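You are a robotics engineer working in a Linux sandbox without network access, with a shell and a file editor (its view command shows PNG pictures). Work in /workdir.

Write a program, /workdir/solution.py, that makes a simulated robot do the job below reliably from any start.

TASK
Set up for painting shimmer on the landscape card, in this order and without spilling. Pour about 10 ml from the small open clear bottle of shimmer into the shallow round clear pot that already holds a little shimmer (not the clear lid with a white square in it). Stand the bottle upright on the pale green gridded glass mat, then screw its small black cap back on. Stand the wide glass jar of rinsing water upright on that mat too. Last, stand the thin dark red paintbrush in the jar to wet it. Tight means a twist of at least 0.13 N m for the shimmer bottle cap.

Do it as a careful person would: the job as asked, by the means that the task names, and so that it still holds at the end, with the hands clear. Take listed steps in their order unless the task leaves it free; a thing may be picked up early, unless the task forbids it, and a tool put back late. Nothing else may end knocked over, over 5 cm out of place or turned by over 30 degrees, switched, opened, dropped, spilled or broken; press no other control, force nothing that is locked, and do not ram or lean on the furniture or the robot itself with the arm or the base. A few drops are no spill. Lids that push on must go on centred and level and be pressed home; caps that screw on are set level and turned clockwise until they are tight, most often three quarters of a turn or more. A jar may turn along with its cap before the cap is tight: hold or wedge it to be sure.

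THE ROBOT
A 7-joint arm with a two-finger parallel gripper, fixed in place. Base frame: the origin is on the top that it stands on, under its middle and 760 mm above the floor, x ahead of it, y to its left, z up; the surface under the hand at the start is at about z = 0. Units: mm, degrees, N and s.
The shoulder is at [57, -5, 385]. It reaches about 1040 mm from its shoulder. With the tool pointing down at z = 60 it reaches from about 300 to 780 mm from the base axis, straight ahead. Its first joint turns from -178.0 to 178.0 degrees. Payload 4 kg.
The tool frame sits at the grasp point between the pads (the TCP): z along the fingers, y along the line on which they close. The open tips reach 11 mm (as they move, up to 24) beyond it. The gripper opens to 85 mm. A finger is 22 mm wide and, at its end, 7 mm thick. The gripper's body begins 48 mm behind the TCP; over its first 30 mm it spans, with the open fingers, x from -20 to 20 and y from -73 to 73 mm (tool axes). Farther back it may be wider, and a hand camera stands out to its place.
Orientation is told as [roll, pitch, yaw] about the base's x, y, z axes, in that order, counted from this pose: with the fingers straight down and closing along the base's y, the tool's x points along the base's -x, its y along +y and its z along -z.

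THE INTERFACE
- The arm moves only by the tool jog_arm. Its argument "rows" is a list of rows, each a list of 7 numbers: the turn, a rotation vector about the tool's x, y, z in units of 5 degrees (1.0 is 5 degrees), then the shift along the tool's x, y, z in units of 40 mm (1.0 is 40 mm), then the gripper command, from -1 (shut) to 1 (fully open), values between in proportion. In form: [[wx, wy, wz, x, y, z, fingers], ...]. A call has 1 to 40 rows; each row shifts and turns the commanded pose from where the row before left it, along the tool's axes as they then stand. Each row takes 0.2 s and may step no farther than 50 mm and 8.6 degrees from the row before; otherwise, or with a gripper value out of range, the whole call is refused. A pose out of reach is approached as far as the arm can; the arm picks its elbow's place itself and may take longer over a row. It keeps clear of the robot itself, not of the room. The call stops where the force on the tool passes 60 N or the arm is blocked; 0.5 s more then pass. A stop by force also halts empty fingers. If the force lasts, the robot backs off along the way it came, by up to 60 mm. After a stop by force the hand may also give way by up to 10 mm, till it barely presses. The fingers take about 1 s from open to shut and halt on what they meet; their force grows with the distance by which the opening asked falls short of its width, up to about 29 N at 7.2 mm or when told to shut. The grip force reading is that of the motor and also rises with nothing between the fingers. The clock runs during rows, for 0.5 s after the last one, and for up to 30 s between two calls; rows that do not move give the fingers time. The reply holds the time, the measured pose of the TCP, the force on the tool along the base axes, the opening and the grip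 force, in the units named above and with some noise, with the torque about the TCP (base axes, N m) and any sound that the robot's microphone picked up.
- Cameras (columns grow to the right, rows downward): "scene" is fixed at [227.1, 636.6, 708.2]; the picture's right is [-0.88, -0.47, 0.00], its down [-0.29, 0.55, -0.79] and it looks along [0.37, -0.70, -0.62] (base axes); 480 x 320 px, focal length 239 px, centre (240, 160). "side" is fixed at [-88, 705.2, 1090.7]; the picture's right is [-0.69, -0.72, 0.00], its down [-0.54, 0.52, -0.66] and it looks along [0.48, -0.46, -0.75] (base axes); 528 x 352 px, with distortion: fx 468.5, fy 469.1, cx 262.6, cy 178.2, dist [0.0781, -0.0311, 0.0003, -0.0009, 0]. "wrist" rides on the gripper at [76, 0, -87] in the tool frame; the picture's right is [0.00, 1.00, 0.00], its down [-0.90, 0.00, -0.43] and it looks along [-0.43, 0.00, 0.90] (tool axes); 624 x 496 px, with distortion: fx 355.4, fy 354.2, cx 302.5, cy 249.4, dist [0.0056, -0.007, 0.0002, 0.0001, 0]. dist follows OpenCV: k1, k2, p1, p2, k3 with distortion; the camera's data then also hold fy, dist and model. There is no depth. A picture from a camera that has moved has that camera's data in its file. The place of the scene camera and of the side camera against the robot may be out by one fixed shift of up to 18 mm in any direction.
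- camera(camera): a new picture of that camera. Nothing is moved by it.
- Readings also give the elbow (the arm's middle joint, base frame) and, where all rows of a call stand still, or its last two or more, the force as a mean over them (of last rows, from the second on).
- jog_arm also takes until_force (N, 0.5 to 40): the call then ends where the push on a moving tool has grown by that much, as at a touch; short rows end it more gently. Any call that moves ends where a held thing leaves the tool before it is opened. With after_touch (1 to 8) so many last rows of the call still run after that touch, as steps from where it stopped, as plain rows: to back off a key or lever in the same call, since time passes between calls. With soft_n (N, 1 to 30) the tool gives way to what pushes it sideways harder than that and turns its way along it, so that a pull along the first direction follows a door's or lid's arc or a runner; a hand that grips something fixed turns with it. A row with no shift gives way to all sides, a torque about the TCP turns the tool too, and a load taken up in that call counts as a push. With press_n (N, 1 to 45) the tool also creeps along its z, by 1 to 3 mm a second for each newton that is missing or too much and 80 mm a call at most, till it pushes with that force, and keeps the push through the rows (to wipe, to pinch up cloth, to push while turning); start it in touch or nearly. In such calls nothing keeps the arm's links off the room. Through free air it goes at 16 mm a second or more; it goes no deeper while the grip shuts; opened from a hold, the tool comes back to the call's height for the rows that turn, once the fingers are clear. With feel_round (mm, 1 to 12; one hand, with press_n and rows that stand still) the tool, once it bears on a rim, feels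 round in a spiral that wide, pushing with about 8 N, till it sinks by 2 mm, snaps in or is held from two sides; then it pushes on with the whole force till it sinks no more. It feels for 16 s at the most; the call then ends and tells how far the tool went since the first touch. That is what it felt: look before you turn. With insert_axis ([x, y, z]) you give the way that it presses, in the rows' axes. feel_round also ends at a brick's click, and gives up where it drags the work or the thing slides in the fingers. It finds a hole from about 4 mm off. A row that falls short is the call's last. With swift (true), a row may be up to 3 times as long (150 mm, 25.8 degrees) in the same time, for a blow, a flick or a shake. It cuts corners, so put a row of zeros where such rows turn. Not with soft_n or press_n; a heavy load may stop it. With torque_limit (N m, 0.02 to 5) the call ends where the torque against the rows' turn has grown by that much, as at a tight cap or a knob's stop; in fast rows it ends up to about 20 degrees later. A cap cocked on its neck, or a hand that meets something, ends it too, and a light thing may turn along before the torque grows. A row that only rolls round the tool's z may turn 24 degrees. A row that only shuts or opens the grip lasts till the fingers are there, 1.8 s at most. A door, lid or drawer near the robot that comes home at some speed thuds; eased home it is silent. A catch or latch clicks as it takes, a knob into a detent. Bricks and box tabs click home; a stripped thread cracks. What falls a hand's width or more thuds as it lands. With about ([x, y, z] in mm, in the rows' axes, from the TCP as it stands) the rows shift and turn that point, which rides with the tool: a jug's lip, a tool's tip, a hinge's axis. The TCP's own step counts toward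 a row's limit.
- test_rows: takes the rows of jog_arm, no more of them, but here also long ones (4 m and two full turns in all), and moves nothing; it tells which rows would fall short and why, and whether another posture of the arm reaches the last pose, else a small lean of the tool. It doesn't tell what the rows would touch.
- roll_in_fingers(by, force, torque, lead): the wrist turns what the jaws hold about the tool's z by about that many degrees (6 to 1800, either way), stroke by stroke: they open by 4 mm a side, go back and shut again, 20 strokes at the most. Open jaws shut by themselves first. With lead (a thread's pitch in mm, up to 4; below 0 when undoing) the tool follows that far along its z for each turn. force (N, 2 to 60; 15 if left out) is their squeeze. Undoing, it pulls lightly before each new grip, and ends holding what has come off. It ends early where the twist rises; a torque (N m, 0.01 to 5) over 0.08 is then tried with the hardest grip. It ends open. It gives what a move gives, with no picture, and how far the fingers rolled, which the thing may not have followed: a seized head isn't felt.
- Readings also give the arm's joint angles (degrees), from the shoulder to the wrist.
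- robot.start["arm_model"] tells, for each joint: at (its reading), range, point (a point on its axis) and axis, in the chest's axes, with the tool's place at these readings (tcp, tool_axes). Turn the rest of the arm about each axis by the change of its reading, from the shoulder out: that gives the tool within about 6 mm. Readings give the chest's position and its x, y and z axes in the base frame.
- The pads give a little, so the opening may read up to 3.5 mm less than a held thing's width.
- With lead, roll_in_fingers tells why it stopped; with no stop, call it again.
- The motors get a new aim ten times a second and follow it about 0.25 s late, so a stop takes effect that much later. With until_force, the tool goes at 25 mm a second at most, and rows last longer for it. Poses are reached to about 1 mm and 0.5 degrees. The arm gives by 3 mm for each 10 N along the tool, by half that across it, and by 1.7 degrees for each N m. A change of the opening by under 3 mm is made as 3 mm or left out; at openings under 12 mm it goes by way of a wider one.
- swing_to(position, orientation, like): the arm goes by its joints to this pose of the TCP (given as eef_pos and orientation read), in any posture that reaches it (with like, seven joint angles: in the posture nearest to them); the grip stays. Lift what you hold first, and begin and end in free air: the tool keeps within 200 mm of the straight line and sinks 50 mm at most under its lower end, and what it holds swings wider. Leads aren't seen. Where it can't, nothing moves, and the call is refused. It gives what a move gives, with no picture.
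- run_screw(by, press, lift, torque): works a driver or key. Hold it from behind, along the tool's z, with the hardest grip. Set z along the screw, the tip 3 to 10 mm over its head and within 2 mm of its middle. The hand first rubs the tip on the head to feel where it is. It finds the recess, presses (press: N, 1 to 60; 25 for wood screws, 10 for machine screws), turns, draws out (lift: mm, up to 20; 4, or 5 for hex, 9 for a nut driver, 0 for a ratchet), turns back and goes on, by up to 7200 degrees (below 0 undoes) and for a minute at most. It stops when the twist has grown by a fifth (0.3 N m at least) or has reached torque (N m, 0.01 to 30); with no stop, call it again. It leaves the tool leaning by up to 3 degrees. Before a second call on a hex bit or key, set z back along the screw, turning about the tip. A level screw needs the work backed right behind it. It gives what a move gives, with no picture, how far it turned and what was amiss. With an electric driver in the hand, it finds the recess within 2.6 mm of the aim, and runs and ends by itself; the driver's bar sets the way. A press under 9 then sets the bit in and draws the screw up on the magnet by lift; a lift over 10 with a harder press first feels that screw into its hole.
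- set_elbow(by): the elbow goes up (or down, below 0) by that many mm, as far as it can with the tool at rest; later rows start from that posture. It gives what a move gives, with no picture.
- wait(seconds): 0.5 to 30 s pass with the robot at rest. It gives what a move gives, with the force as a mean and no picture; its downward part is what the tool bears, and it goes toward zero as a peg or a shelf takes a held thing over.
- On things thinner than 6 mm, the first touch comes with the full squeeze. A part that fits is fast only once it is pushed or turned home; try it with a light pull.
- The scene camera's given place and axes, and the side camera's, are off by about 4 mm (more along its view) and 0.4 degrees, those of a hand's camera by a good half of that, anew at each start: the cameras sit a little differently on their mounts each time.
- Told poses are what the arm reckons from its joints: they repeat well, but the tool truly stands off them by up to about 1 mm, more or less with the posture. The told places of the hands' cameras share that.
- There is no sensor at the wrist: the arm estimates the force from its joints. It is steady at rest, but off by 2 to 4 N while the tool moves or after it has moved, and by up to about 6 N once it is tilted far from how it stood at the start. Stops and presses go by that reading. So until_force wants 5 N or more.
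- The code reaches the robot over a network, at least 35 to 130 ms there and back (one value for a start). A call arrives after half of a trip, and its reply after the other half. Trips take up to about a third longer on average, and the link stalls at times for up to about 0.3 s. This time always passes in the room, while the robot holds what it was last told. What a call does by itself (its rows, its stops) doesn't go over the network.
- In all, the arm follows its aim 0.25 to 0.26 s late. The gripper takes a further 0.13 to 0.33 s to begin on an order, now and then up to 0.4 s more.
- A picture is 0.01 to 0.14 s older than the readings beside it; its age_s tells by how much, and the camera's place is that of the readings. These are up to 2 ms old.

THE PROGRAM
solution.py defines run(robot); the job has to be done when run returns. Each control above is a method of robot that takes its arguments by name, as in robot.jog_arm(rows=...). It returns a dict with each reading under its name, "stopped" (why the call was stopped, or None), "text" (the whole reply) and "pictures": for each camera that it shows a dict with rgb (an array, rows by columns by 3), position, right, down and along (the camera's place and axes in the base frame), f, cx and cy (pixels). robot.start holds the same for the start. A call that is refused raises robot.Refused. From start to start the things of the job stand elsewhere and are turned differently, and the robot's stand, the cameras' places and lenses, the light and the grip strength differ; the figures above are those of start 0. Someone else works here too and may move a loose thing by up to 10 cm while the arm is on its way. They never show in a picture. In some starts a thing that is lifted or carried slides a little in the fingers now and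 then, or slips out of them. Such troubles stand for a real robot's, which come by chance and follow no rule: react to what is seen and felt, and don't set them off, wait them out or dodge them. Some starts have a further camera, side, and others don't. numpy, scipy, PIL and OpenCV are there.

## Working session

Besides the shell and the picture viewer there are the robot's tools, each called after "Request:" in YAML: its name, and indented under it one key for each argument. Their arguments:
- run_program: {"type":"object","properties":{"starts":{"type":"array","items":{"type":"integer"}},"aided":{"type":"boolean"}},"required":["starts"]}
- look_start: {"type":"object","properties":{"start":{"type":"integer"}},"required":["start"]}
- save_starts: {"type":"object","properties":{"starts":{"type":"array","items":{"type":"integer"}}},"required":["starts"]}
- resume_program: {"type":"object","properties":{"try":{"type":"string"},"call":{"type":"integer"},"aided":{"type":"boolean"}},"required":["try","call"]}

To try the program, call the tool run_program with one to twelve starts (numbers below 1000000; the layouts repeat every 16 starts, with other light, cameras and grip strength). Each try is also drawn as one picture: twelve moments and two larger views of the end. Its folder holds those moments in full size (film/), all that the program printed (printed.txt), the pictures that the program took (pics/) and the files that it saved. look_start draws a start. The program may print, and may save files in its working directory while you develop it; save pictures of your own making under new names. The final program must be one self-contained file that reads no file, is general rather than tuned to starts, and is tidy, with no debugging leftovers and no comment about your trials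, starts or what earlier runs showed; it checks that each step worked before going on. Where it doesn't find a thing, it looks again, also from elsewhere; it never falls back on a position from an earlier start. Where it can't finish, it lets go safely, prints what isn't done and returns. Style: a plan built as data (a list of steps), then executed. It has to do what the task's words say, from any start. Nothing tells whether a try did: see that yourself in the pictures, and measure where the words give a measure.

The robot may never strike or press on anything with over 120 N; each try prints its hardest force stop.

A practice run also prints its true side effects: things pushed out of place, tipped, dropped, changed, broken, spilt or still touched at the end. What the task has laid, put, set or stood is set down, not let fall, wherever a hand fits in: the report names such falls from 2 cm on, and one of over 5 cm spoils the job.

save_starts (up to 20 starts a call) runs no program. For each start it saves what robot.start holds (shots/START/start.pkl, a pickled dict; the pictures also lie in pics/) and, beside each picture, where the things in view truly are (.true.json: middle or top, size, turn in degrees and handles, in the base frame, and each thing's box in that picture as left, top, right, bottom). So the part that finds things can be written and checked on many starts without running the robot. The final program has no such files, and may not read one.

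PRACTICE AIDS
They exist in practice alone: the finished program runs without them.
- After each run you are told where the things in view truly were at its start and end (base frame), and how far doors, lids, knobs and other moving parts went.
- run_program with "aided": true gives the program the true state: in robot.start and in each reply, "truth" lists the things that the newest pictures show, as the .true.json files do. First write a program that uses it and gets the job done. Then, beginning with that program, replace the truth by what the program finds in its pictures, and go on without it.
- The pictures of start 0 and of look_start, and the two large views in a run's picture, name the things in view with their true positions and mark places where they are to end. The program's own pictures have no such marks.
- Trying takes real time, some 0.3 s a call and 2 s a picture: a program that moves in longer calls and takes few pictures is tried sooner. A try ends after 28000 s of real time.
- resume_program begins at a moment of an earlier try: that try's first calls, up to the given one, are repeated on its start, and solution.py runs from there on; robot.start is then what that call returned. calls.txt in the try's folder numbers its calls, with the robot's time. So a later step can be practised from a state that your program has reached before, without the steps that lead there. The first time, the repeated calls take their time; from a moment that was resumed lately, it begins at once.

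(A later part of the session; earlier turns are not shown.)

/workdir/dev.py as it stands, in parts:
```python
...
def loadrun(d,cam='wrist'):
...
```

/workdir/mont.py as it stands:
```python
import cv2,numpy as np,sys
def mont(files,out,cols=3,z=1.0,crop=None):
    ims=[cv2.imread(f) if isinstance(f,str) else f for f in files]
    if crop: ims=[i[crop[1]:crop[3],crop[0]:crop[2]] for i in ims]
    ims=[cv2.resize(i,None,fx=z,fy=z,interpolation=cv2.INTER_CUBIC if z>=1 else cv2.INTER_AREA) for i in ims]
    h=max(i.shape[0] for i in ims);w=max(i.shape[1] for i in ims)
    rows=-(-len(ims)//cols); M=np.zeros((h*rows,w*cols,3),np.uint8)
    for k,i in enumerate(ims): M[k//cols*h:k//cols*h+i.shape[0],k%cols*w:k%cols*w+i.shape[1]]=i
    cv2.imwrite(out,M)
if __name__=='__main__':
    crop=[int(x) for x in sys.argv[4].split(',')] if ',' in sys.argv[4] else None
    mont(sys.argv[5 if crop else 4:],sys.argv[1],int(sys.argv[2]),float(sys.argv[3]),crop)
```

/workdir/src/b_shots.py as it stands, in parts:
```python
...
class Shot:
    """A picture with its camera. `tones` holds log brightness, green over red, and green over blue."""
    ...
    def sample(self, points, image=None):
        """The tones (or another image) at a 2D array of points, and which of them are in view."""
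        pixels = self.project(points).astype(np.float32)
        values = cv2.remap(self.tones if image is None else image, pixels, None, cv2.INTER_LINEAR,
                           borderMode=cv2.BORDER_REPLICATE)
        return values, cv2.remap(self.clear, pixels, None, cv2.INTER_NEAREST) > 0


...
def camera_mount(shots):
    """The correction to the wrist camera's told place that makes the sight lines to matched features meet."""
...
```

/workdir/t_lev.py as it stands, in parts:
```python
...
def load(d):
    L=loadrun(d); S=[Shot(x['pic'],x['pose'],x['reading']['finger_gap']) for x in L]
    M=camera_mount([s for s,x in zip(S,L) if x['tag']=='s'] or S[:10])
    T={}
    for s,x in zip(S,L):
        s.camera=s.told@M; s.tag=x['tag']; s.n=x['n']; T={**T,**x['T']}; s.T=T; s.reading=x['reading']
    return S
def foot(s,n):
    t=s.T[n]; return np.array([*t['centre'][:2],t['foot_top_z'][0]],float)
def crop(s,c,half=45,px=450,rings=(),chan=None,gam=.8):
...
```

```bash
cd /workdir && cat src/g_steps.py aided.py dev.py t_lev.py
```

```text
# ---------------------------------------------------------------- the job

DOSE = 10.0
CAP_SEAT, THREAD_SINK = 66.0, 3.0


class Job(Bench):
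    """The steps of the task."""

    def pours(self, last=92):
        outward = heading_of(self.pot.foot - self.desk.base)
        for heading in sorted(outward + np.arange(-150, 151, 30), key=lambda h: abs(wrap(h - self.bottle.heading))):
            yield [pouring_pose(self.bottle, self.pot, heading, tilt) for tilt in (0, 30, 55, 75, last)]

    def pour(self):
        bottle, pot, arm = self.bottle, self.pot, self.arm
        self.find(pot)
        self.fetch(bottle, lambda: side_grips(bottle, self.desk.base, 32, (55, 45, 63)), 65, self.pours)
        self.shut_on(bottle)
        self.shoot()
        bottle.heading = heading_of(self.carry(self.pours())[0][:3, 0])

        def tilt(*angles, swivel=4):
            arm.move(*(self.tool_for(pouring_pose(bottle, pot, bottle.heading, angle)) for angle in angles), swivel=swivel)
            self.check_hold()

        self.regrasp()
        tilt(30)
        self.shoot()
        tilt(50)
        self.regrasp()
        tilt(62)
        last = 80 + (self.arm.chain.zero[0] * 7.3) % 6
        self.note("last tilt", last)
        tilt(68)
        tilt(last, swivel=0.6)
        self.shoot()
        arm.wait(10)
        self.shoot()
        tilt(68, 62, 50, 30, 0)
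        self.shoot()

    def stand_bottle(self):
        self.set_down(self.carry(self.stands(self.bottle, self.pot.foot))[-1], 70)
        self.find(self.bottle)

    def cap_places(self):
        for swing in (0, 60, -60, 120, -120, 180):
            yield [frame(self.bottle.foot + (self.bottle.height + 16) * UP, turn((self.cap.heading + swing) * UP))]

    def seat_cap(self):
        """Lowers the cap over the neck. If it lands on the rim, lifts it and tries the likeliest place that is left."""
        bottle, arm = self.bottle, self.arm
        spots = lattice(bottle.foot, 5, 0.25, bottle.foot[2] + bottle.height + 3)
        odds = np.exp(-apart(spots, bottle.foot) ** 2 / 2) + 0.03 * np.exp(-apart(spots, bottle.foot) ** 2 / 8)
        level = turn(heading_of((arm.aim @ self.grasp)[:3, 0]) * UP)
        for _ in range(20):
            hover = self.tool_for(frame(spots.reshape(-1, 3)[blurred(odds, 3).argmax()], level))
            arm.move(raised(arm.aim, hover[2, 3]), hover, step=5)
            arm.feel(shifted(hover, -17 * UP))
            self.regrasp()
            landed = (arm.pose @ self.grasp)[:3, 3]
            self.note("cap landed", (landed - bottle.foot).round(1))
            if landed[2] < bottle.foot[2] + bottle.height - 4:
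                return
            odds *= 1 - 0.95 * np.exp(-apart(spots, landed) ** 2 / 1.3)
        raise Setback("the cap did not go over the neck")

    def screw_cap(self):
        bottle, cap, arm = self.bottle, self.cap, self.arm
        self.fetch(cap, lambda: cap_grips(cap, self.desk.base), 50, self.cap_places)
        self.shut_on(cap)
        self.shoot()
        self.carry(self.cap_places())
        self.shoot()
        above = arm.aim
        arm.move(shifted(above, -28 * along(heading_of(above[:3, 0]))))
        self.spot(bottle, [self.regrasp()], bottle.foot, 30)
        self.seat_cap()
        self.shoot()
        for stroke in (2, 1):
            arm.grip(45)
            cap.foot = (arm.pose @ self.grasp)[:3, 3]
            arm.move(hand_pose(at_height(cap.foot, bottle.foot[2] + CAP_SEAT + 25.5), heading_of(arm.aim[:3, 0])))
            self.wind_up()
            self.shoot()
            self.shut_on(cap)
            for _ in range(stroke):
                arm.press(12, 150)
            self.unload()
            self.note("cap turned", (arm.pose @ self.grasp)[2, 3] - bottle.foot[2])
        self.held, cap.foot = None, None
        arm.grip(45)
        arm.move(shifted(arm.aim, 22 * UP), step=10)
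        self.wind_up()
        self.shoot()
        arm.grip(4)
        arm.feel(shifted(arm.aim, -18 * UP))
        self.note("cap top", arm.pose[2, 3] - bottle.foot[2])
        arm.press(20)
        arm.press(38)
        self.shoot()
        arm.press(38, 40, 4)
        self.shoot()
        arm.press(38, 40, 4)
        self.shoot()
        arm.press(20)
        self.unload()
        arm.jog(route(arm.aim, [backed(arm.aim, 10)], 5))
        arm.move(backed(arm.aim, STANDOFF))
        arm.grip(85)
        bottle.height += cap.height - (bottle.height - CAP_SEAT) - THREAD_SINK
        self.find(bottle)

    def unload(self):
        self.arm.press(1)
        self.arm.bearing_down = 0.0

    def wind_up(self):
        """Turns the hand anticlockwise as far as the wrist allows."""
        arm = self.arm
        spare = arm.chain.limits[6, 1] - 8 - arm.joints[6]
        arm.move(*(arm.aim @ frame(np.zeros(3), turn(-spare * part * UP)) for part in (1 / 3, 2 / 3, 1)))

    def stand_jar(self):
        jar = self.jar
        self.fetch(jar, lambda: side_grips(jar, self.desk.base, 53, (35, 20, 48, 60)), 85, lambda: self.stands(jar, jar.foot))
        self.shut_on(jar)
        self.shoot()
        self.set_down(self.carry(self.stands(jar, jar.foot))[-1], 85)
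        self.find(jar)

    def dips(self):
        outward = heading_of(self.jar.foot - self.desk.base)
        for swing in (0, 30, -30, 60, -60, 90, -90, 120, -120):
            yield [brush_pose(self.brush, self.jar, outward + swing, lean, tip)
                   for lean, tip in ((14, (-8, 104)), (14, (-8, 30)), (27, (-8, 7)))]

    def wet_brush(self):
        brush, arm = self.brush, self.arm
        _, hand = self.fetch(brush, lambda: brush_grips(brush, self.desk.base), 22, self.dips)
        arm.feel(shifted(hand, -7 * UP))
        self.note("mat touch", arm.pose[2, 3])
        arm.move(shifted(arm.pose, 0.5 * UP))
        self.shoot()
        self.shut_on(brush)
        self.shoot()
        dip = self.carry(self.dips())
        self.regrasp()
        arm.move(self.tool_for(dip[1]), step=10)
        arm.move(self.tool_for(dip[2]), step=4, swivel=2)
        self.shoot()
        arm.grip(22)
        self.shoot()
        self.let_go(30)
        brush.foot = None
        self.find(self.jar)


PLAN = [
    ("look over the desk", Job.survey),
    ("pour the shimmer into the pot", Job.pour),
    ("stand the bottle on the mat", Job.stand_bottle),
    ("screw the cap on", Job.screw_cap),
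    ("stand the jar on the mat", Job.stand_jar),
    ("stand the brush in the jar", Job.wet_brush),
]
from dev import *
import traceback
NAMES={'shimmer bottle':'shimmer bottle','cap':'shimmer bottle cap','shimmer pot':'clear shimmer pot','rinsing jar':'rinsing jar','red paintbrush':'fine red paintbrush'}
class Aided(Job):
    tag='s'
    def shoot(self):
        self.robot.tag=self.tag+':'+sys._getframe(1).f_code.co_name.replace('<listcomp>','view'); shot=super().shoot()
        if self.held:
            t=self.robot.truth[NAMES[self.held.name]]; P=self.arm.pose@self.grasp
            c=placed(P,[0,0,getattr(self.held,'height',0)/2]); print('  HELD',self.held.name,((t['centre']-c)@self.arm.pose[:3,:3]).round(1),t['tilt'],round(np.degrees(np.arccos(min(1,P[2,2])))))
        return shot
    def regrasp(self):
        shot=self.shoot(); t=self.robot.truth[NAMES[self.held.name]]; P=self.arm.pose@self.grasp
        d=(t['centre']-placed(P,[0,0,getattr(self.held,'height',0)/2]))@self.arm.pose[:3,:3]; d[1]=0
        if np.linalg.norm(d)>1.3: self.grasp[:3,3]+=d
        return shot
    def note(self,*a): print('  NOTE',*a)
    def find(self,thing):
        old=self.tag; self.tag=old+'/'+thing.name.split()[-1]
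        try: return super().find(thing)
        finally: self.tag=old
    def spot(self,thing,shots,around,reach):
        t=self.robot.truth.get(NAMES[thing.name])
        if t is None: return False
        f=self.robot.at(NAMES[thing.name])
        if apart(f,around)>reach:
            print('MOVED',thing.name,around,f); thing.foot=f; return reach>10
        f[2]=self.desk.mat.floor(f); thing.foot=f
        if isinstance(thing,Brush): thing.heading=t['yaw']+180
        return True
def dump(J,name):
    r=J.robot; J.robot=J.arm.robot=None
    try: pickle.dump((J.__dict__,r.truth,r.n),open(name,'wb'))
    finally: J.robot=J.arm.robot=r
def restore(path,robot=None,cls=None):
    cls=cls or Aided; d,T,n=pickle.load(open(path,'rb')); J=cls.__new__(cls); J.__dict__.update(d)
    if robot is not None:
        robot.truth={**T,**robot.truth}; robot.n=n; robot.last=J.arm.reading
    J.robot=J.arm.robot=robot; J.T=T
    return J
def go(robot,cls=Aided,resume=None,only=None):
    r=Spy(robot); log=[]; out=sys.stdout; sys.stdout=open('log.txt','w',buffering=1)
    plan=PLAN
    if resume:
        J=restore(resume,r,cls); names=[s.__name__ for _,s in PLAN]; plan=PLAN[names.index(os.path.basename(resume)[6:-4])+1:]
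    else: J=cls(r)
    for label,step in plan[:only]:
        J.tag={'survey':'s'}.get(step.__name__,step.__name__); t0=time.time()
        try: getattr(J,step.__name__)()
        except Exception as e:
            traceback.print_exc(file=open('trace.txt','w')); log.append(f'FAILED {label} #{r.n} {e!r}'); dump(J,'state_failed.pkl'); break
        log.append(f'{step.__name__} #{r.n} {time.time()-t0:.0f}s'); dump(J,f'state_{step.__name__}.pkl')
    print('; '.join(log)); sys.stdout=out; print('; '.join(log))
"development helpers: loads src parts, logs calls, saves pictures"
import glob,pickle,time,sys,os
for _f in sorted(glob.glob('/workdir/src/*.py')): exec(compile(open(_f).read(),_f,'exec'),globals())
class Spy:
    def __init__(s,robot,verbose=True):
        s._r=robot; s.start=robot.start; s.Refused=robot.Refused; s.n=0; s.last=robot.start; s.verbose=verbose; s.tag=''; s.truth={}
        s.note(robot.start)
    def note(s,l):
        for t in l.get('truth') or []: s.truth[t['name']]=t
    def __getattr__(s,name):
        def f(**k):
            l=getattr(s._r,name)(**k); s.n+=1; s.note(l)
            if name=='camera':
                c=k['camera']; pic=dict(l['pictures'][c]); pic.pop('rgb')
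                pickle.dump(dict(pic=pic,reading={a:b for a,b in s.last.items() if a in('eef_pos','orientation','finger_gap','time','joint angles')},truth=l.get('truth'),tag=s.tag),open(f'{s.n:03d}_{c}.pkl','wb'))
                if s.verbose: print(f'#{s.n} camera {c} {s.tag}')
            elif 'eef_pos' in l:
                s.last=l
                extra=[x for x in l['text'].split('\n') if not x.startswith(('time','eef','orient','wrist_f','moment','finger_gap','grip_f','joint','elbow','chest'))]
                if s.verbose: print(f'#{s.n}',name,{a:b for a,b in k.items() if a not in('rows','position','orientation','like')} or '',len(k.get('rows',[])),'t',l['time'],l['eef_pos'],l['orientation'],'F',l['wrist_force'],'M',l['moment'],'gap',l['finger_gap'],l['grip_force'],'q',[round(x) for x in l['joint angles']],*extra)
            elif s.verbose: print(f'#{s.n}',name,l['text'][:300])
            return l
        return f
    def pic(s,tag,cam='wrist'):
        s.tag=tag; l=s.camera(camera=cam); s.tag=''; return l
    def at(s,name):
        t=s.truth[name]; return np.array([*t['centre'][:2],t['foot_top_z'][0]],float)
    def show(s,*names):
        for n in names:
            t=s.truth.get(n); print('   TRUTH',n,t and (t['centre'],t['yaw'],t['tilt'],t['foot_top_z'],{k:v for k,v in t.items() if k not in('name','centre','size','yaw','tilt','foot_top_z')}))
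def loadrun(d,cam='wrist'):
    out=[]
    pngs=sorted(glob.glob(f'{d}/pics/*_{cam}.png'),key=lambda f:int(os.path.basename(f).split('_')[0]))
    pk=sorted(glob.glob(f'{d}/*_{cam}.pkl')); pngs=pngs[len(pngs)-len(pk):]
    for f,png in zip(pk,pngs):
        x=pickle.load(open(f,'rb')); x['n']=int(os.path.basename(f).split('_')[0])
        x['pic']['rgb']=cv2.imread(png)[...,::-1].copy()
        r=x['reading']; x['pose']=frame(r['eef_pos'],Rotation.from_euler('xyz',r['orientation'],degrees=True).as_matrix()@FINGERS_DOWN)
        x['T']={t['name']:t for t in x['truth'] or []}
        out.append(x)
    return out

def sheet(d,tags,cols=3,z=1.0,crop=None,cam='wrist',out='/workdir/tmp/m.png',gam=1.0):
    from mont import mont
    if os.path.exists(out): os.remove(out)
    L=loadrun(d,cam); ims=[]
    for t in tags:
        for x in L:
            if x['tag']==t or x['n']==t:
                i=x['pic']['rgb'][...,::-1]
                if crop: i=i[crop[1]:crop[3],crop[0]:crop[2]]
                i=cv2.resize((255*(i/255.)**gam).astype(np.uint8),None,fx=z,fy=z,interpolation=cv2.INTER_CUBIC if z>=1 else cv2.INTER_AREA)
                cv2.putText(i,f"{x['n']} {x['tag']}",(4,14),0,.5,(0,255,255)); ims.append(i)
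    mont(ims,out,cols)
def crops(d,tags,name,half=45,out='/workdir/tmp/m.png',cols=4,px=440,gam=0.8,dz=0,show=True):
    "crops round a true thing, scaled alike"
    from cam0 import View as V
    from mont import mont
    ims=[]
    for x in loadrun(d) if isinstance(d,str) else d:
        if (tags is None or x['tag'] in tags or x['n'] in tags) and name in x['T']:
            v=V(x['pic']); c=np.array(x['T'][name]['centre'])+dz*UP; w=unit(c-v.o); rt=unit(np.cross(w,UP)) if abs(w[2])<.97 else v.A[0]; dn=np.cross(w,rt)
            a,b=np.meshgrid(np.linspace(-half,half,px),np.linspace(-half,half,px))
            i=(255*(v.sample(c+a[...,None]*rt+b[...,None]*dn)/255.)**gam).astype(np.uint8)[...,::-1].copy()
            cv2.putText(i,f"{x['n']} {x['tag']}",(4,14),0,.5,(0,255,255)); ims.append(i)
    if show: mont(ims,out,cols)
    return ims
from dev import *
from mont import mont
def load(d):
    L=loadrun(d); S=[Shot(x['pic'],x['pose'],x['reading']['finger_gap']) for x in L]
    M=camera_mount([s for s,x in zip(S,L) if x['tag']=='s'] or S[:10])
    T={}
    for s,x in zip(S,L):
        s.camera=s.told@M; s.tag=x['tag']; s.n=x['n']; T={**T,**x['T']}; s.T=T; s.reading=x['reading']
    return S
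def foot(s,n):
    t=s.T[n]; return np.array([*t['centre'][:2],t['foot_top_z'][0]],float)
def crop(s,c,half=45,px=450,rings=(),chan=None,gam=.8):
    w=unit(c-s.eye); rt=unit(np.cross(w,UP)); dn=np.cross(w,rt)
    a,b=np.meshgrid(np.linspace(-half,half,px),np.linspace(-half,half,px)); P=c+a[...,None]*rt+b[...,None]*dn
    pix=s.project(P).astype(np.float32)
    if chan is None: im=(255*(cv2.remap(s.rgb,pix,None,cv2.INTER_CUBIC)/255.)**gam).astype(np.uint8)[...,::-1].copy()
    else: im=cv2.applyColorMap(np.clip((cv2.remap(blurred(s.tones[...,1],.7),pix,None,cv2.INTER_CUBIC)+.08)/.3*255,0,255).astype(np.uint8),cv2.COLORMAP_TURBO)
    for f,r,z,col in rings:
        Q=f+z*UP+r*along(np.arange(0,360,12.)); d=Q-s.eye; Q=s.eye+d*(((c-s.eye)@w)/(d@w))[:,None]-c
        for q in Q: cv2.circle(im,(int((q@rt/half+1)/2*(px-1)+.5),int((q@dn/half+1)/2*(px-1)+.5)),1,col,-1)
    cv2.putText(im,f'{s.n} {s.tag}',(4,14),0,.5,(0,255,255)); return im
if __name__=='__main__':
    S=load(sys.argv[1]); ims=[]; ns=[int(x) for x in sys.argv[2].split(',')]
    for ch in (None,1):
      for s in S:
        if s.n in ns:
            f=foot(s,'shimmer bottle'); ims.append(crop(s,f+37*UP,42,300 if len(ns)>4 else 440,[(f,18,0,(0,0,255)),(f,17,44 if f[2]<3 else 34,(255,0,0)),(f,9.2,74,(0,255,0))] if ch else [],ch))
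    mont(ims,'tmp/m.png',len(ns))
```

```bash
cd /workdir && ls; ls runs; ls runs/021_start8 | head -80; cat mont.py truthlib.py notes.sh; nproc
```

```text
__pycache__
aided.py
cam0.py
dev.py
exp1.py
fake.py
kin0.py
lib0.py
mont.py
notes.sh
pics
runs
shots
solution.py
src
start0
t_cal.py
t_cap.py
t_col.py
t_comp.py
t_desk.py
t_jar.py
t_jar2.py
t_lamp.py
t_lev.py
t_plate.py
t_swing.py
t_swing2.py
tmp
truthlib.py
002_start1
003_start1
004_start1
005_start1
006_start17
008_start0
008_start3
009_start3
010_start3
011_start3
012_start3
013_start3
014_start3
015_start3
016_start3
017_start3
018_start0
018_start3
019_start3
020_start0
020_start1
020_start2
020_start4
021_start10
021_start11
021_start12
021_start13
021_start14
021_start15
021_start4
021_start5
021_start6
021_start7
021_start8
021_start9
002_wrist.pkl
004_wrist.pkl
006_wrist.pkl
008_wrist.pkl
010_wrist.pkl
012_wrist.pkl
016_wrist.pkl
018_wrist.pkl
020_wrist.pkl
022_wrist.pkl
024_wrist.pkl
026_wrist.pkl
028_wrist.pkl
032_wrist.pkl
037_wrist.pkl
040_wrist.pkl
042_wrist.pkl
044_wrist.pkl
048_wrist.pkl
050_wrist.pkl
052_wrist.pkl
060_wrist.pkl
062_wrist.pkl
064_wrist.pkl
068_wrist.pkl
073_wrist.pkl
076_wrist.pkl
078_wrist.pkl
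081_wrist.pkl
082_wrist.pkl
086_wrist.pkl
094_wrist.pkl
101_wrist.pkl
106_wrist.pkl
108_wrist.pkl
110_wrist.pkl
117_wrist.pkl
119_wrist.pkl
121_wrist.pkl
123_wrist.pkl
127_wrist.pkl
132_wrist.pkl
140_wrist.pkl
142_wrist.pkl
144_wrist.pkl
148_wrist.pkl
154_wrist.pkl
156_wrist.pkl
159_wrist.pkl
162_wrist.pkl
164_wrist.pkl
169_wrist.pkl
171_wrist.pkl
calls.txt
film
film.png
log.txt
pics
printed.txt
solution.py
state_pour.pkl
state_screw_cap.pkl
state_stand_bottle.pkl
state_stand_jar.pkl
state_survey.pkl
state_wet_brush.pkl
import cv2,numpy as np,sys
def mont(files,out,cols=3,z=1.0,crop=None):
    ims=[cv2.imread(f) if isinstance(f,str) else f for f in files]
    if crop: ims=[i[crop[1]:crop[3],crop[0]:crop[2]] for i in ims]
    ims=[cv2.resize(i,None,fx=z,fy=z,interpolation=cv2.INTER_CUBIC if z>=1 else cv2.INTER_AREA) for i in ims]
    h=max(i.shape[0] for i in ims);w=max(i.shape[1] for i in ims)
    rows=-(-len(ims)//cols); M=np.zeros((h*rows,w*cols,3),np.uint8)
    for k,i in enumerate(ims): M[k//cols*h:k//cols*h+i.shape[0],k%cols*w:k%cols*w+i.shape[1]]=i
    cv2.imwrite(out,M)
if __name__=='__main__':
    crop=[int(x) for x in sys.argv[4].split(',')] if ',' in sys.argv[4] else None
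    mont(sys.argv[5 if crop else 4:],sys.argv[1],int(sys.argv[2]),float(sys.argv[3]),crop)
import json,glob,pickle,numpy as np
def truth(s):
    T={}
    for f in glob.glob(f'/workdir/shots/{s}/pics/*.true.json'):
        for t in json.load(open(f))['things']:
            T.setdefault(t['name'],t)
    return T
def start(s): return pickle.load(open(f'/workdir/shots/{s}/start.pkl','rb'))
for d in "$@"; do echo "== $d"; grep -E "NOTE|HELD|MOVED|leant|hear|sound" $d/log.txt | cut -c1-150| tr '\n' ';' | sed 's/  / /g; s/shimmer //g; s/HELD//g; s/NOTE//g; s/  / /g'; echo; tail -1 $d/log.txt; done
2
```

```bash
cd /workdir && grep -E "camera|NOTE|HELD" runs/021_start8/log.txt | head -90; tail -1 runs/021_start8/log.txt
```

```text
#2 camera wrist s:views
#4 camera wrist s:views
#6 camera wrist s:views
#8 camera wrist s:views
#10 camera wrist s:views
#12 camera wrist s:views
#16 camera wrist s:views
#18 camera wrist s:views
#20 camera wrist s:views
#22 camera wrist s:views
#24 camera wrist pour/pot:close_views
#26 camera wrist pour/bottle:close_views
#28 camera wrist pour/bottle:close_views
#32 camera wrist pour:fetch
#37 camera wrist pour:pour
  HELD shimmer bottle [-0.  -0.5  0. ] 0 0
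#40 camera wrist pour:regrasp
  HELD shimmer bottle [ 0.  -0.1 -0.3] 0 0
#42 camera wrist pour:pour
  HELD shimmer bottle [-0.1 -0.5  0.5] 30 30
#44 camera wrist pour:regrasp
  HELD shimmer bottle [ 0.8  0.3 -0.2] 50 50
  NOTE last tilt 80.89599999999996
#48 camera wrist pour:pour
  HELD shimmer bottle [-0.2 -0.5 -0.2] 81 81
#50 camera wrist pour:pour
  HELD shimmer bottle [-0.2 -0.5 -0.2] 81 81
#52 camera wrist pour:pour
  HELD shimmer bottle [0.2 0.1 0.2] 0 0
#60 camera wrist stand_bottle/bottle:close_views
#62 camera wrist stand_bottle/bottle:close_views
#64 camera wrist screw_cap/cap:close_views
#68 camera wrist screw_cap:fetch
#73 camera wrist screw_cap:screw_cap
  HELD cap [-0.   0.4  0. ] 0 0
#76 camera wrist screw_cap:screw_cap
  HELD cap [0.7 0.5 0.3] 0 0
#78 camera wrist screw_cap:regrasp
  HELD cap [0.4 0.3 0.7] 0 0
#81 camera wrist screw_cap:regrasp
  HELD cap [-0.  -0.2  0.2] 0 0
  NOTE cap landed [ 0.1  0.8 66.2]
#82 camera wrist screw_cap:screw_cap
  HELD cap [-0.  -0.2  0.2] 0 0
#86 camera wrist screw_cap:screw_cap
  HELD cap [ 0.  -0.8 -0.4] 0 0
  NOTE cap turned 63.39962622749563
#94 camera wrist screw_cap:screw_cap
  HELD cap [-0.1  0.9  2. ] 0 0
  NOTE cap turned 63.00184697733509
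#101 camera wrist screw_cap:screw_cap
  NOTE cap top 101.9
#106 camera wrist screw_cap:screw_cap
#108 camera wrist screw_cap:screw_cap
#110 camera wrist screw_cap:screw_cap
#117 camera wrist screw_cap/bottle:close_views
#119 camera wrist screw_cap/bottle:close_views
#121 camera wrist stand_jar/jar:close_views
#123 camera wrist stand_jar/jar:close_views
#127 camera wrist stand_jar:fetch
#132 camera wrist stand_jar:stand_jar
  HELD rinsing jar [ 0.  -0.1 -0. ] 0 0
#140 camera wrist stand_jar/jar:close_views
#142 camera wrist stand_jar/jar:close_views
#144 camera wrist wet_brush/paintbrush:close_views
#148 camera wrist wet_brush:fetch
  NOTE mat touch 29.2
#154 camera wrist wet_brush:wet_brush
#156 camera wrist wet_brush:wet_brush
  HELD red paintbrush [-0.   0.5  0.5] 0 0
#159 camera wrist wet_brush:regrasp
  HELD red paintbrush [-0.6 -0.1  0.7] 75 76
#162 camera wrist wet_brush:wet_brush
  HELD red paintbrush [-0.5 -0.4  0.1] 63 63
#164 camera wrist wet_brush:wet_brush
  HELD red paintbrush [-14.9  -0.2   0.5] 51 63
#169 camera wrist wet_brush/jar:close_views
#171 camera wrist wet_brush/jar:close_views
survey #22 32s; pour #52 144s; stand_bottle #62 17s; screw_cap #119 102s; stand_jar #142 38s; wet_brush #171 41s
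```

```bash
cd /workdir && cat > data.py <<'EOF'
from t_lev import *
import functools
RUNS={0:'020_start0',1:'020_start1',2:'020_start2',3:'018_start3',**{k:f'021_start{k}' for k in range(4,16)}}
NAMES={'shimmer bottle':'shimmer bottle','cap':'shimmer bottle cap','shimmer pot':'clear shimmer pot','rinsing jar':'rinsing jar','red paintbrush':'fine red paintbrush'}
def loadc(run):
    d='/workdir/runs/'+RUNS.get(run,run); L=loadrun(d); S=[Shot(x['pic'],x['pose'],x['reading']['finger_gap']) for x in L]
    c=d+'/mount.npy'
    if os.path.exists(c): M=np.load(c)
    else:
        M=camera_mount([s for s,x in zip(S,L) if x['tag']=='s' or x['tag'].startswith('s:')]); np.save(c,M)
    T={}
    for s,x in zip(S,L):
        s.camera=s.told@M; s.tag=x['tag']; s.n=x['n']; T={**T,**x['T']}; s.T=T; s.now=x['T']; s.reading=x['reading']
    return S
def survey(S): return [s for s in S if s.tag=='s' or s.tag.startswith('s:')]
EOF
python - <<'EOF'
from data import *
for k in RUNS:
    S=loadc(k); print(k,len(S),len(survey(S)),sorted(set(s.tag for s in S))[:3])
S=loadc(8); mont([s.rgb[...,::-1] for s in survey(S)][:9],'tmp/m.png',3)
EOF
```

```text
0 43 10 ['pour/bottle:view', 'pour/pot:view', 'pour:fetch']
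1 50 10 ['pour/bottle:view', 'pour/pot:view', 'pour:fetch']
2 47 10 ['pour/bottle:view', 'pour/pot:view', 'pour:fetch']
3 53 10 ['pour/bottle:view', 'pour/pot:view', 'pour:fetch']
4 40 10 ['pour/bottle:close_views', 'pour/pot:close_views', 'pour:fetch']
5 24 10 ['pour/bottle:close_views', 'pour/pot:close_views', 'pour:fetch']
6 24 10 ['pour/bottle:close_views', 'pour/pot:close_views', 'pour:fetch']
7 46 10 ['pour/bottle:close_views', 'pour/pot:close_views', 'pour:fetch']
8 53 10 ['pour/bottle:close_views', 'pour/pot:close_views', 'pour:fetch']
9 53 10 ['pour/bottle:close_views', 'pour/pot:close_views', 'pour:fetch']
10 53 10 ['pour/bottle:close_views', 'pour/pot:close_views', 'pour:fetch']
11 53 10 ['pour/bottle:close_views', 'pour/pot:close_views', 'pour:fetch']
12 53 10 ['pour/bottle:close_views', 'pour/pot:close_views', 'pour:fetch']
13 54 10 ['pour/bottle:close_views', 'pour/pot:close_views', 'pour:fetch']
14 54 10 ['pour/bottle:close_views', 'pour/pot:close_views', 'pour:fetch']
15 53 10 ['pour/bottle:close_views', 'pour/pot:close_views', 'pour:fetch']
```

View /workdir/tmp/m.png

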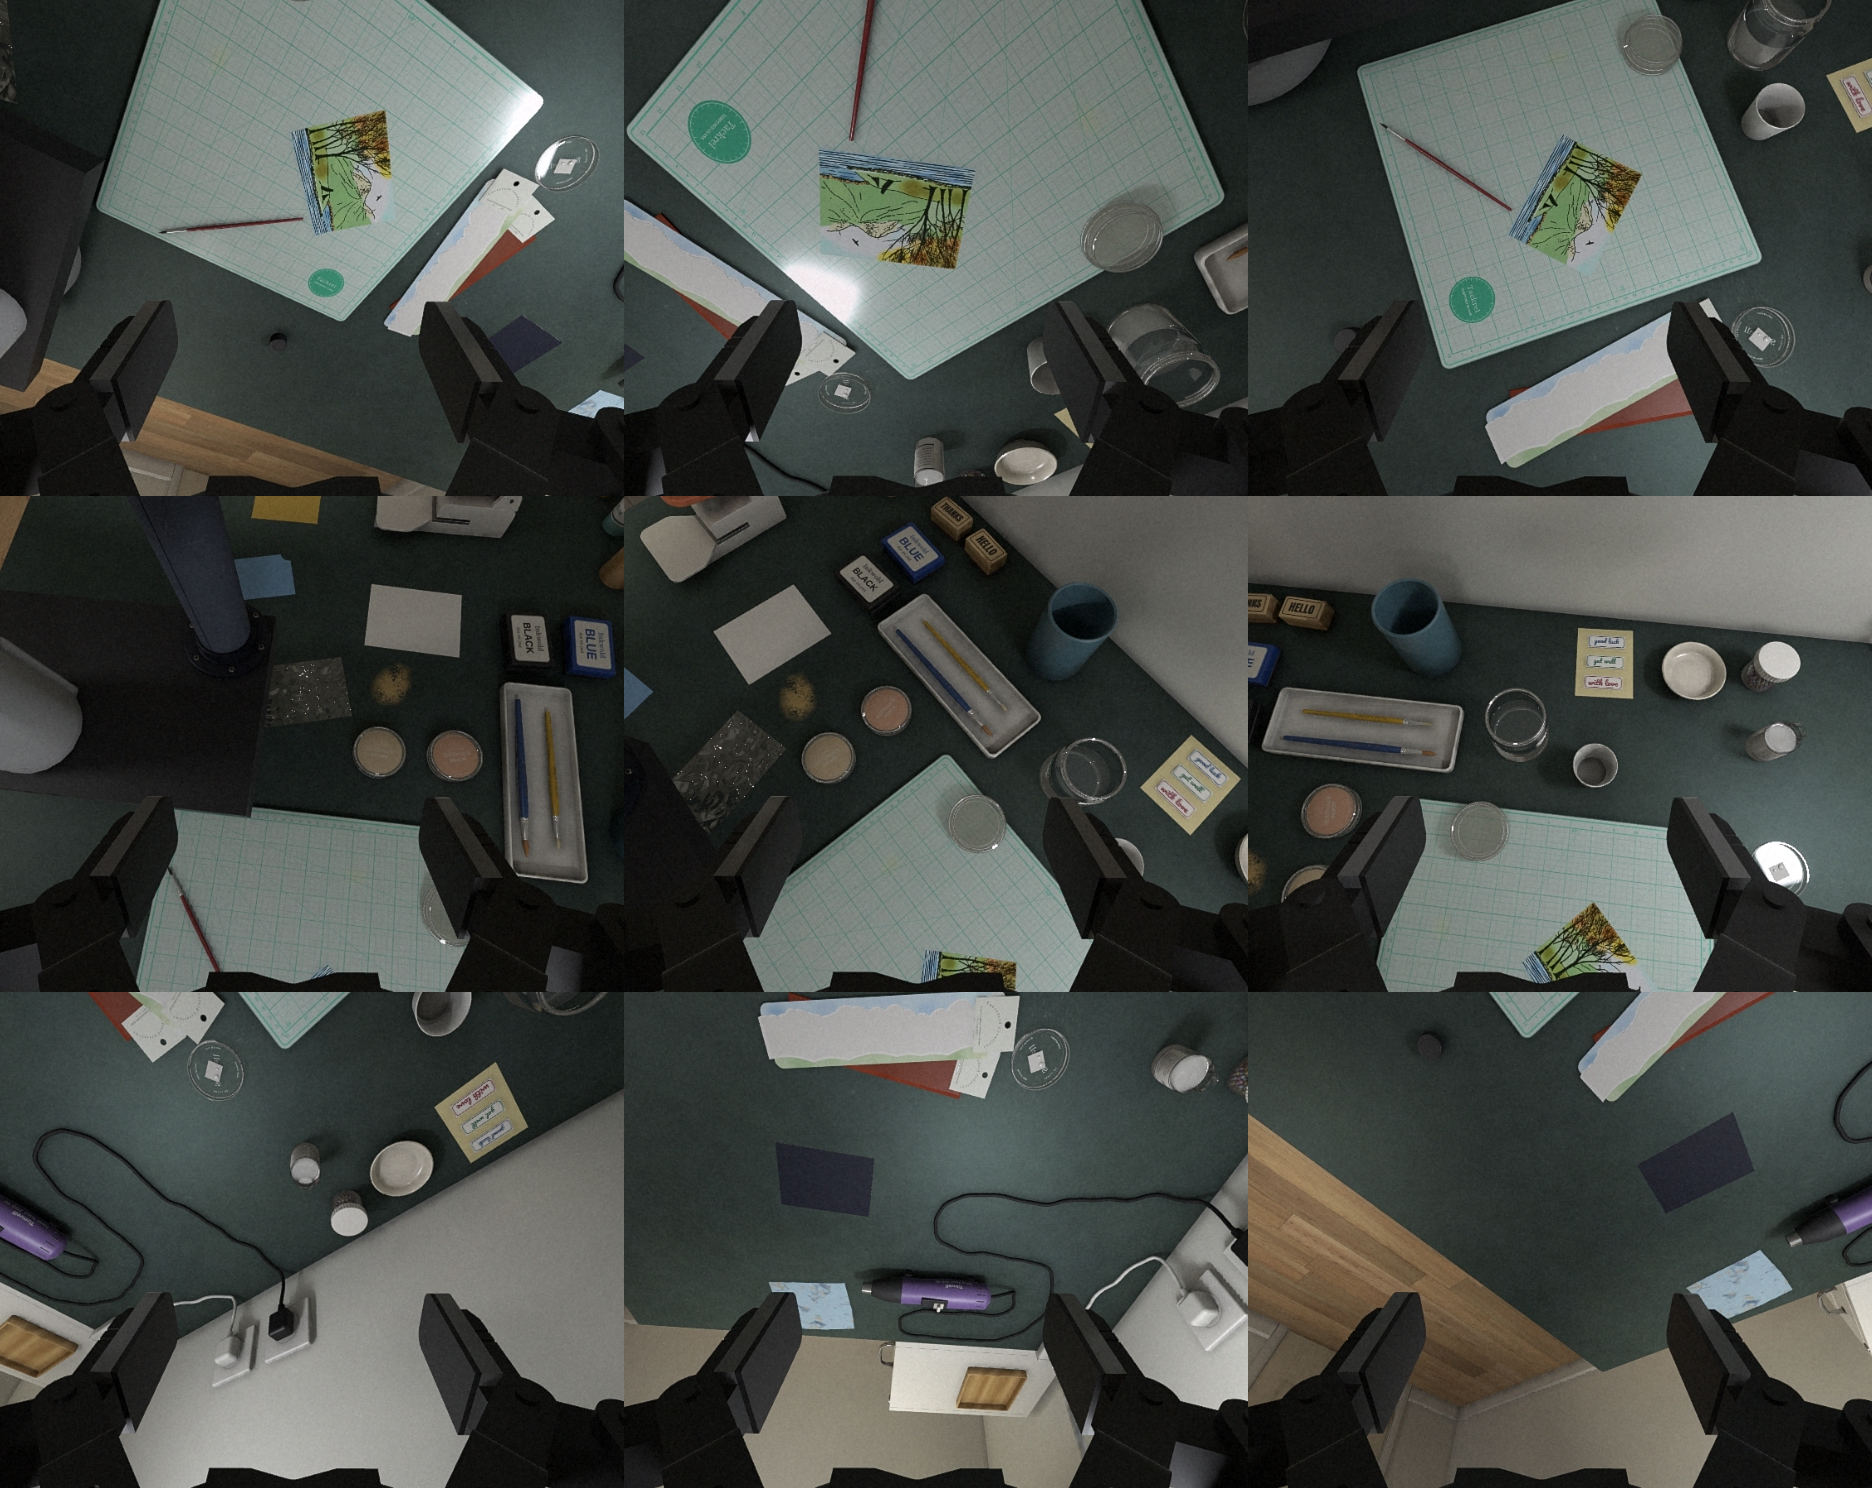

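```bash
cd /workdir && cat > t_crops.py <<'EOF'
from data import *
name=sys.argv[1]; pat=sys.argv[2].split(','); half=float(sys.argv[3]); dz=float(sys.argv[4]); px=int(sys.argv[5]); cols=int(sys.argv[6]); runs=[int(x) if x.isdigit() else x for x in sys.argv[7].split(',')]
ims=[]
for k in runs:
    for s in loadc(k):
        if any(s.tag.startswith(p) for p in pat) and NAMES[name] in s.now:
            c=foot(s,NAMES[name])+dz*UP
            if not s.sample(c[None,None])[1][0,0]: continue
            im=crop(s,c,half,px,gam=.7); cv2.putText(im,f'L{k}',(4,px-6),0,.5,(0,255,255)); ims.append(im)
mont(ims,'tmp/m.png',cols)
EOF
python t_crops.py 'shimmer bottle' pour/bottle,pour:fetch,stand_bottle/ 45 37 300 5 1,4,9,12
```

```text
(no output)
```

View /workdir/tmp/m.png

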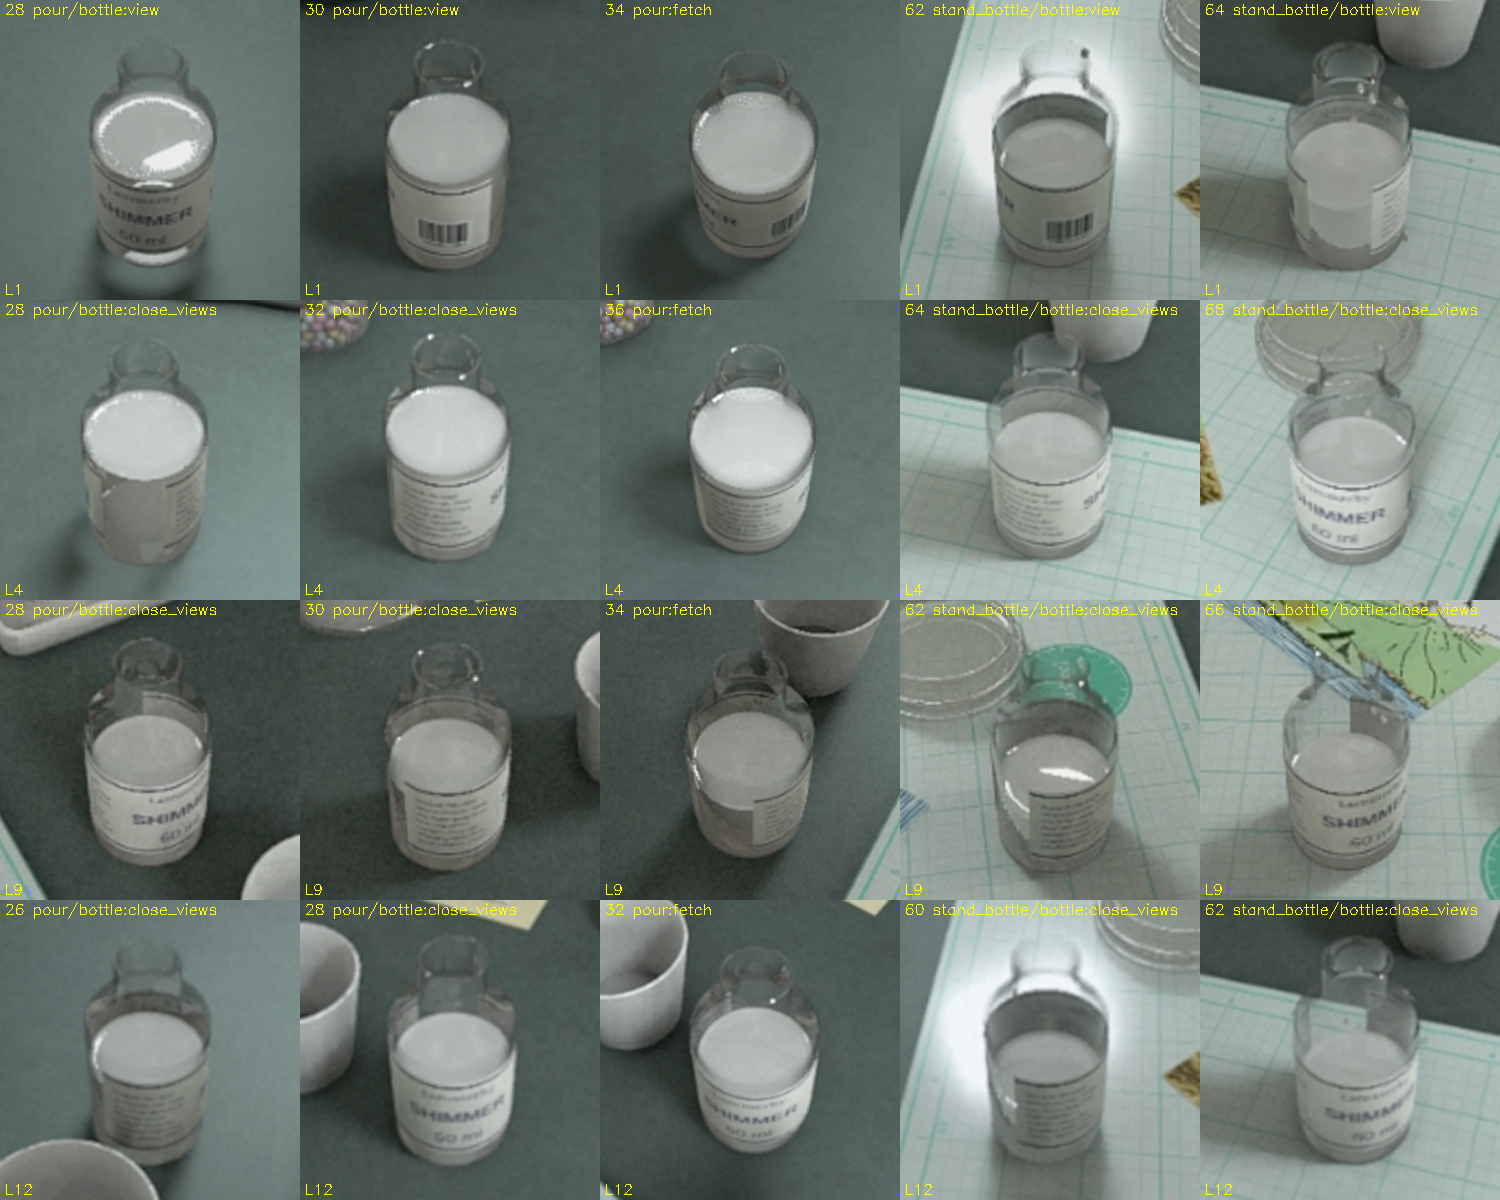

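```bash
cd /workdir && python t_crops.py 'rinsing jar' stand_jar/,stand_jar:fetch 60 37 300 5 2,9,12 && cp tmp/m.png tmp/a.png && python t_crops.py 'shimmer pot' pour/pot 50 10 250 6 1,2,4,9,12,13 && cp tmp/m.png tmp/b.png && python t_crops.py 'cap' screw_cap/cap,screw_cap:fetch 25 7 250 6 1,9,12 && python -c "
from mont import *
import cv2,numpy as np
cv2.imwrite('tmp/m.png',np.vstack([cv2.imread(f)[:,:1500] for f in ('tmp/a.png','tmp/b.png','tmp/m.png')]))"
```

```text
(no output)
```

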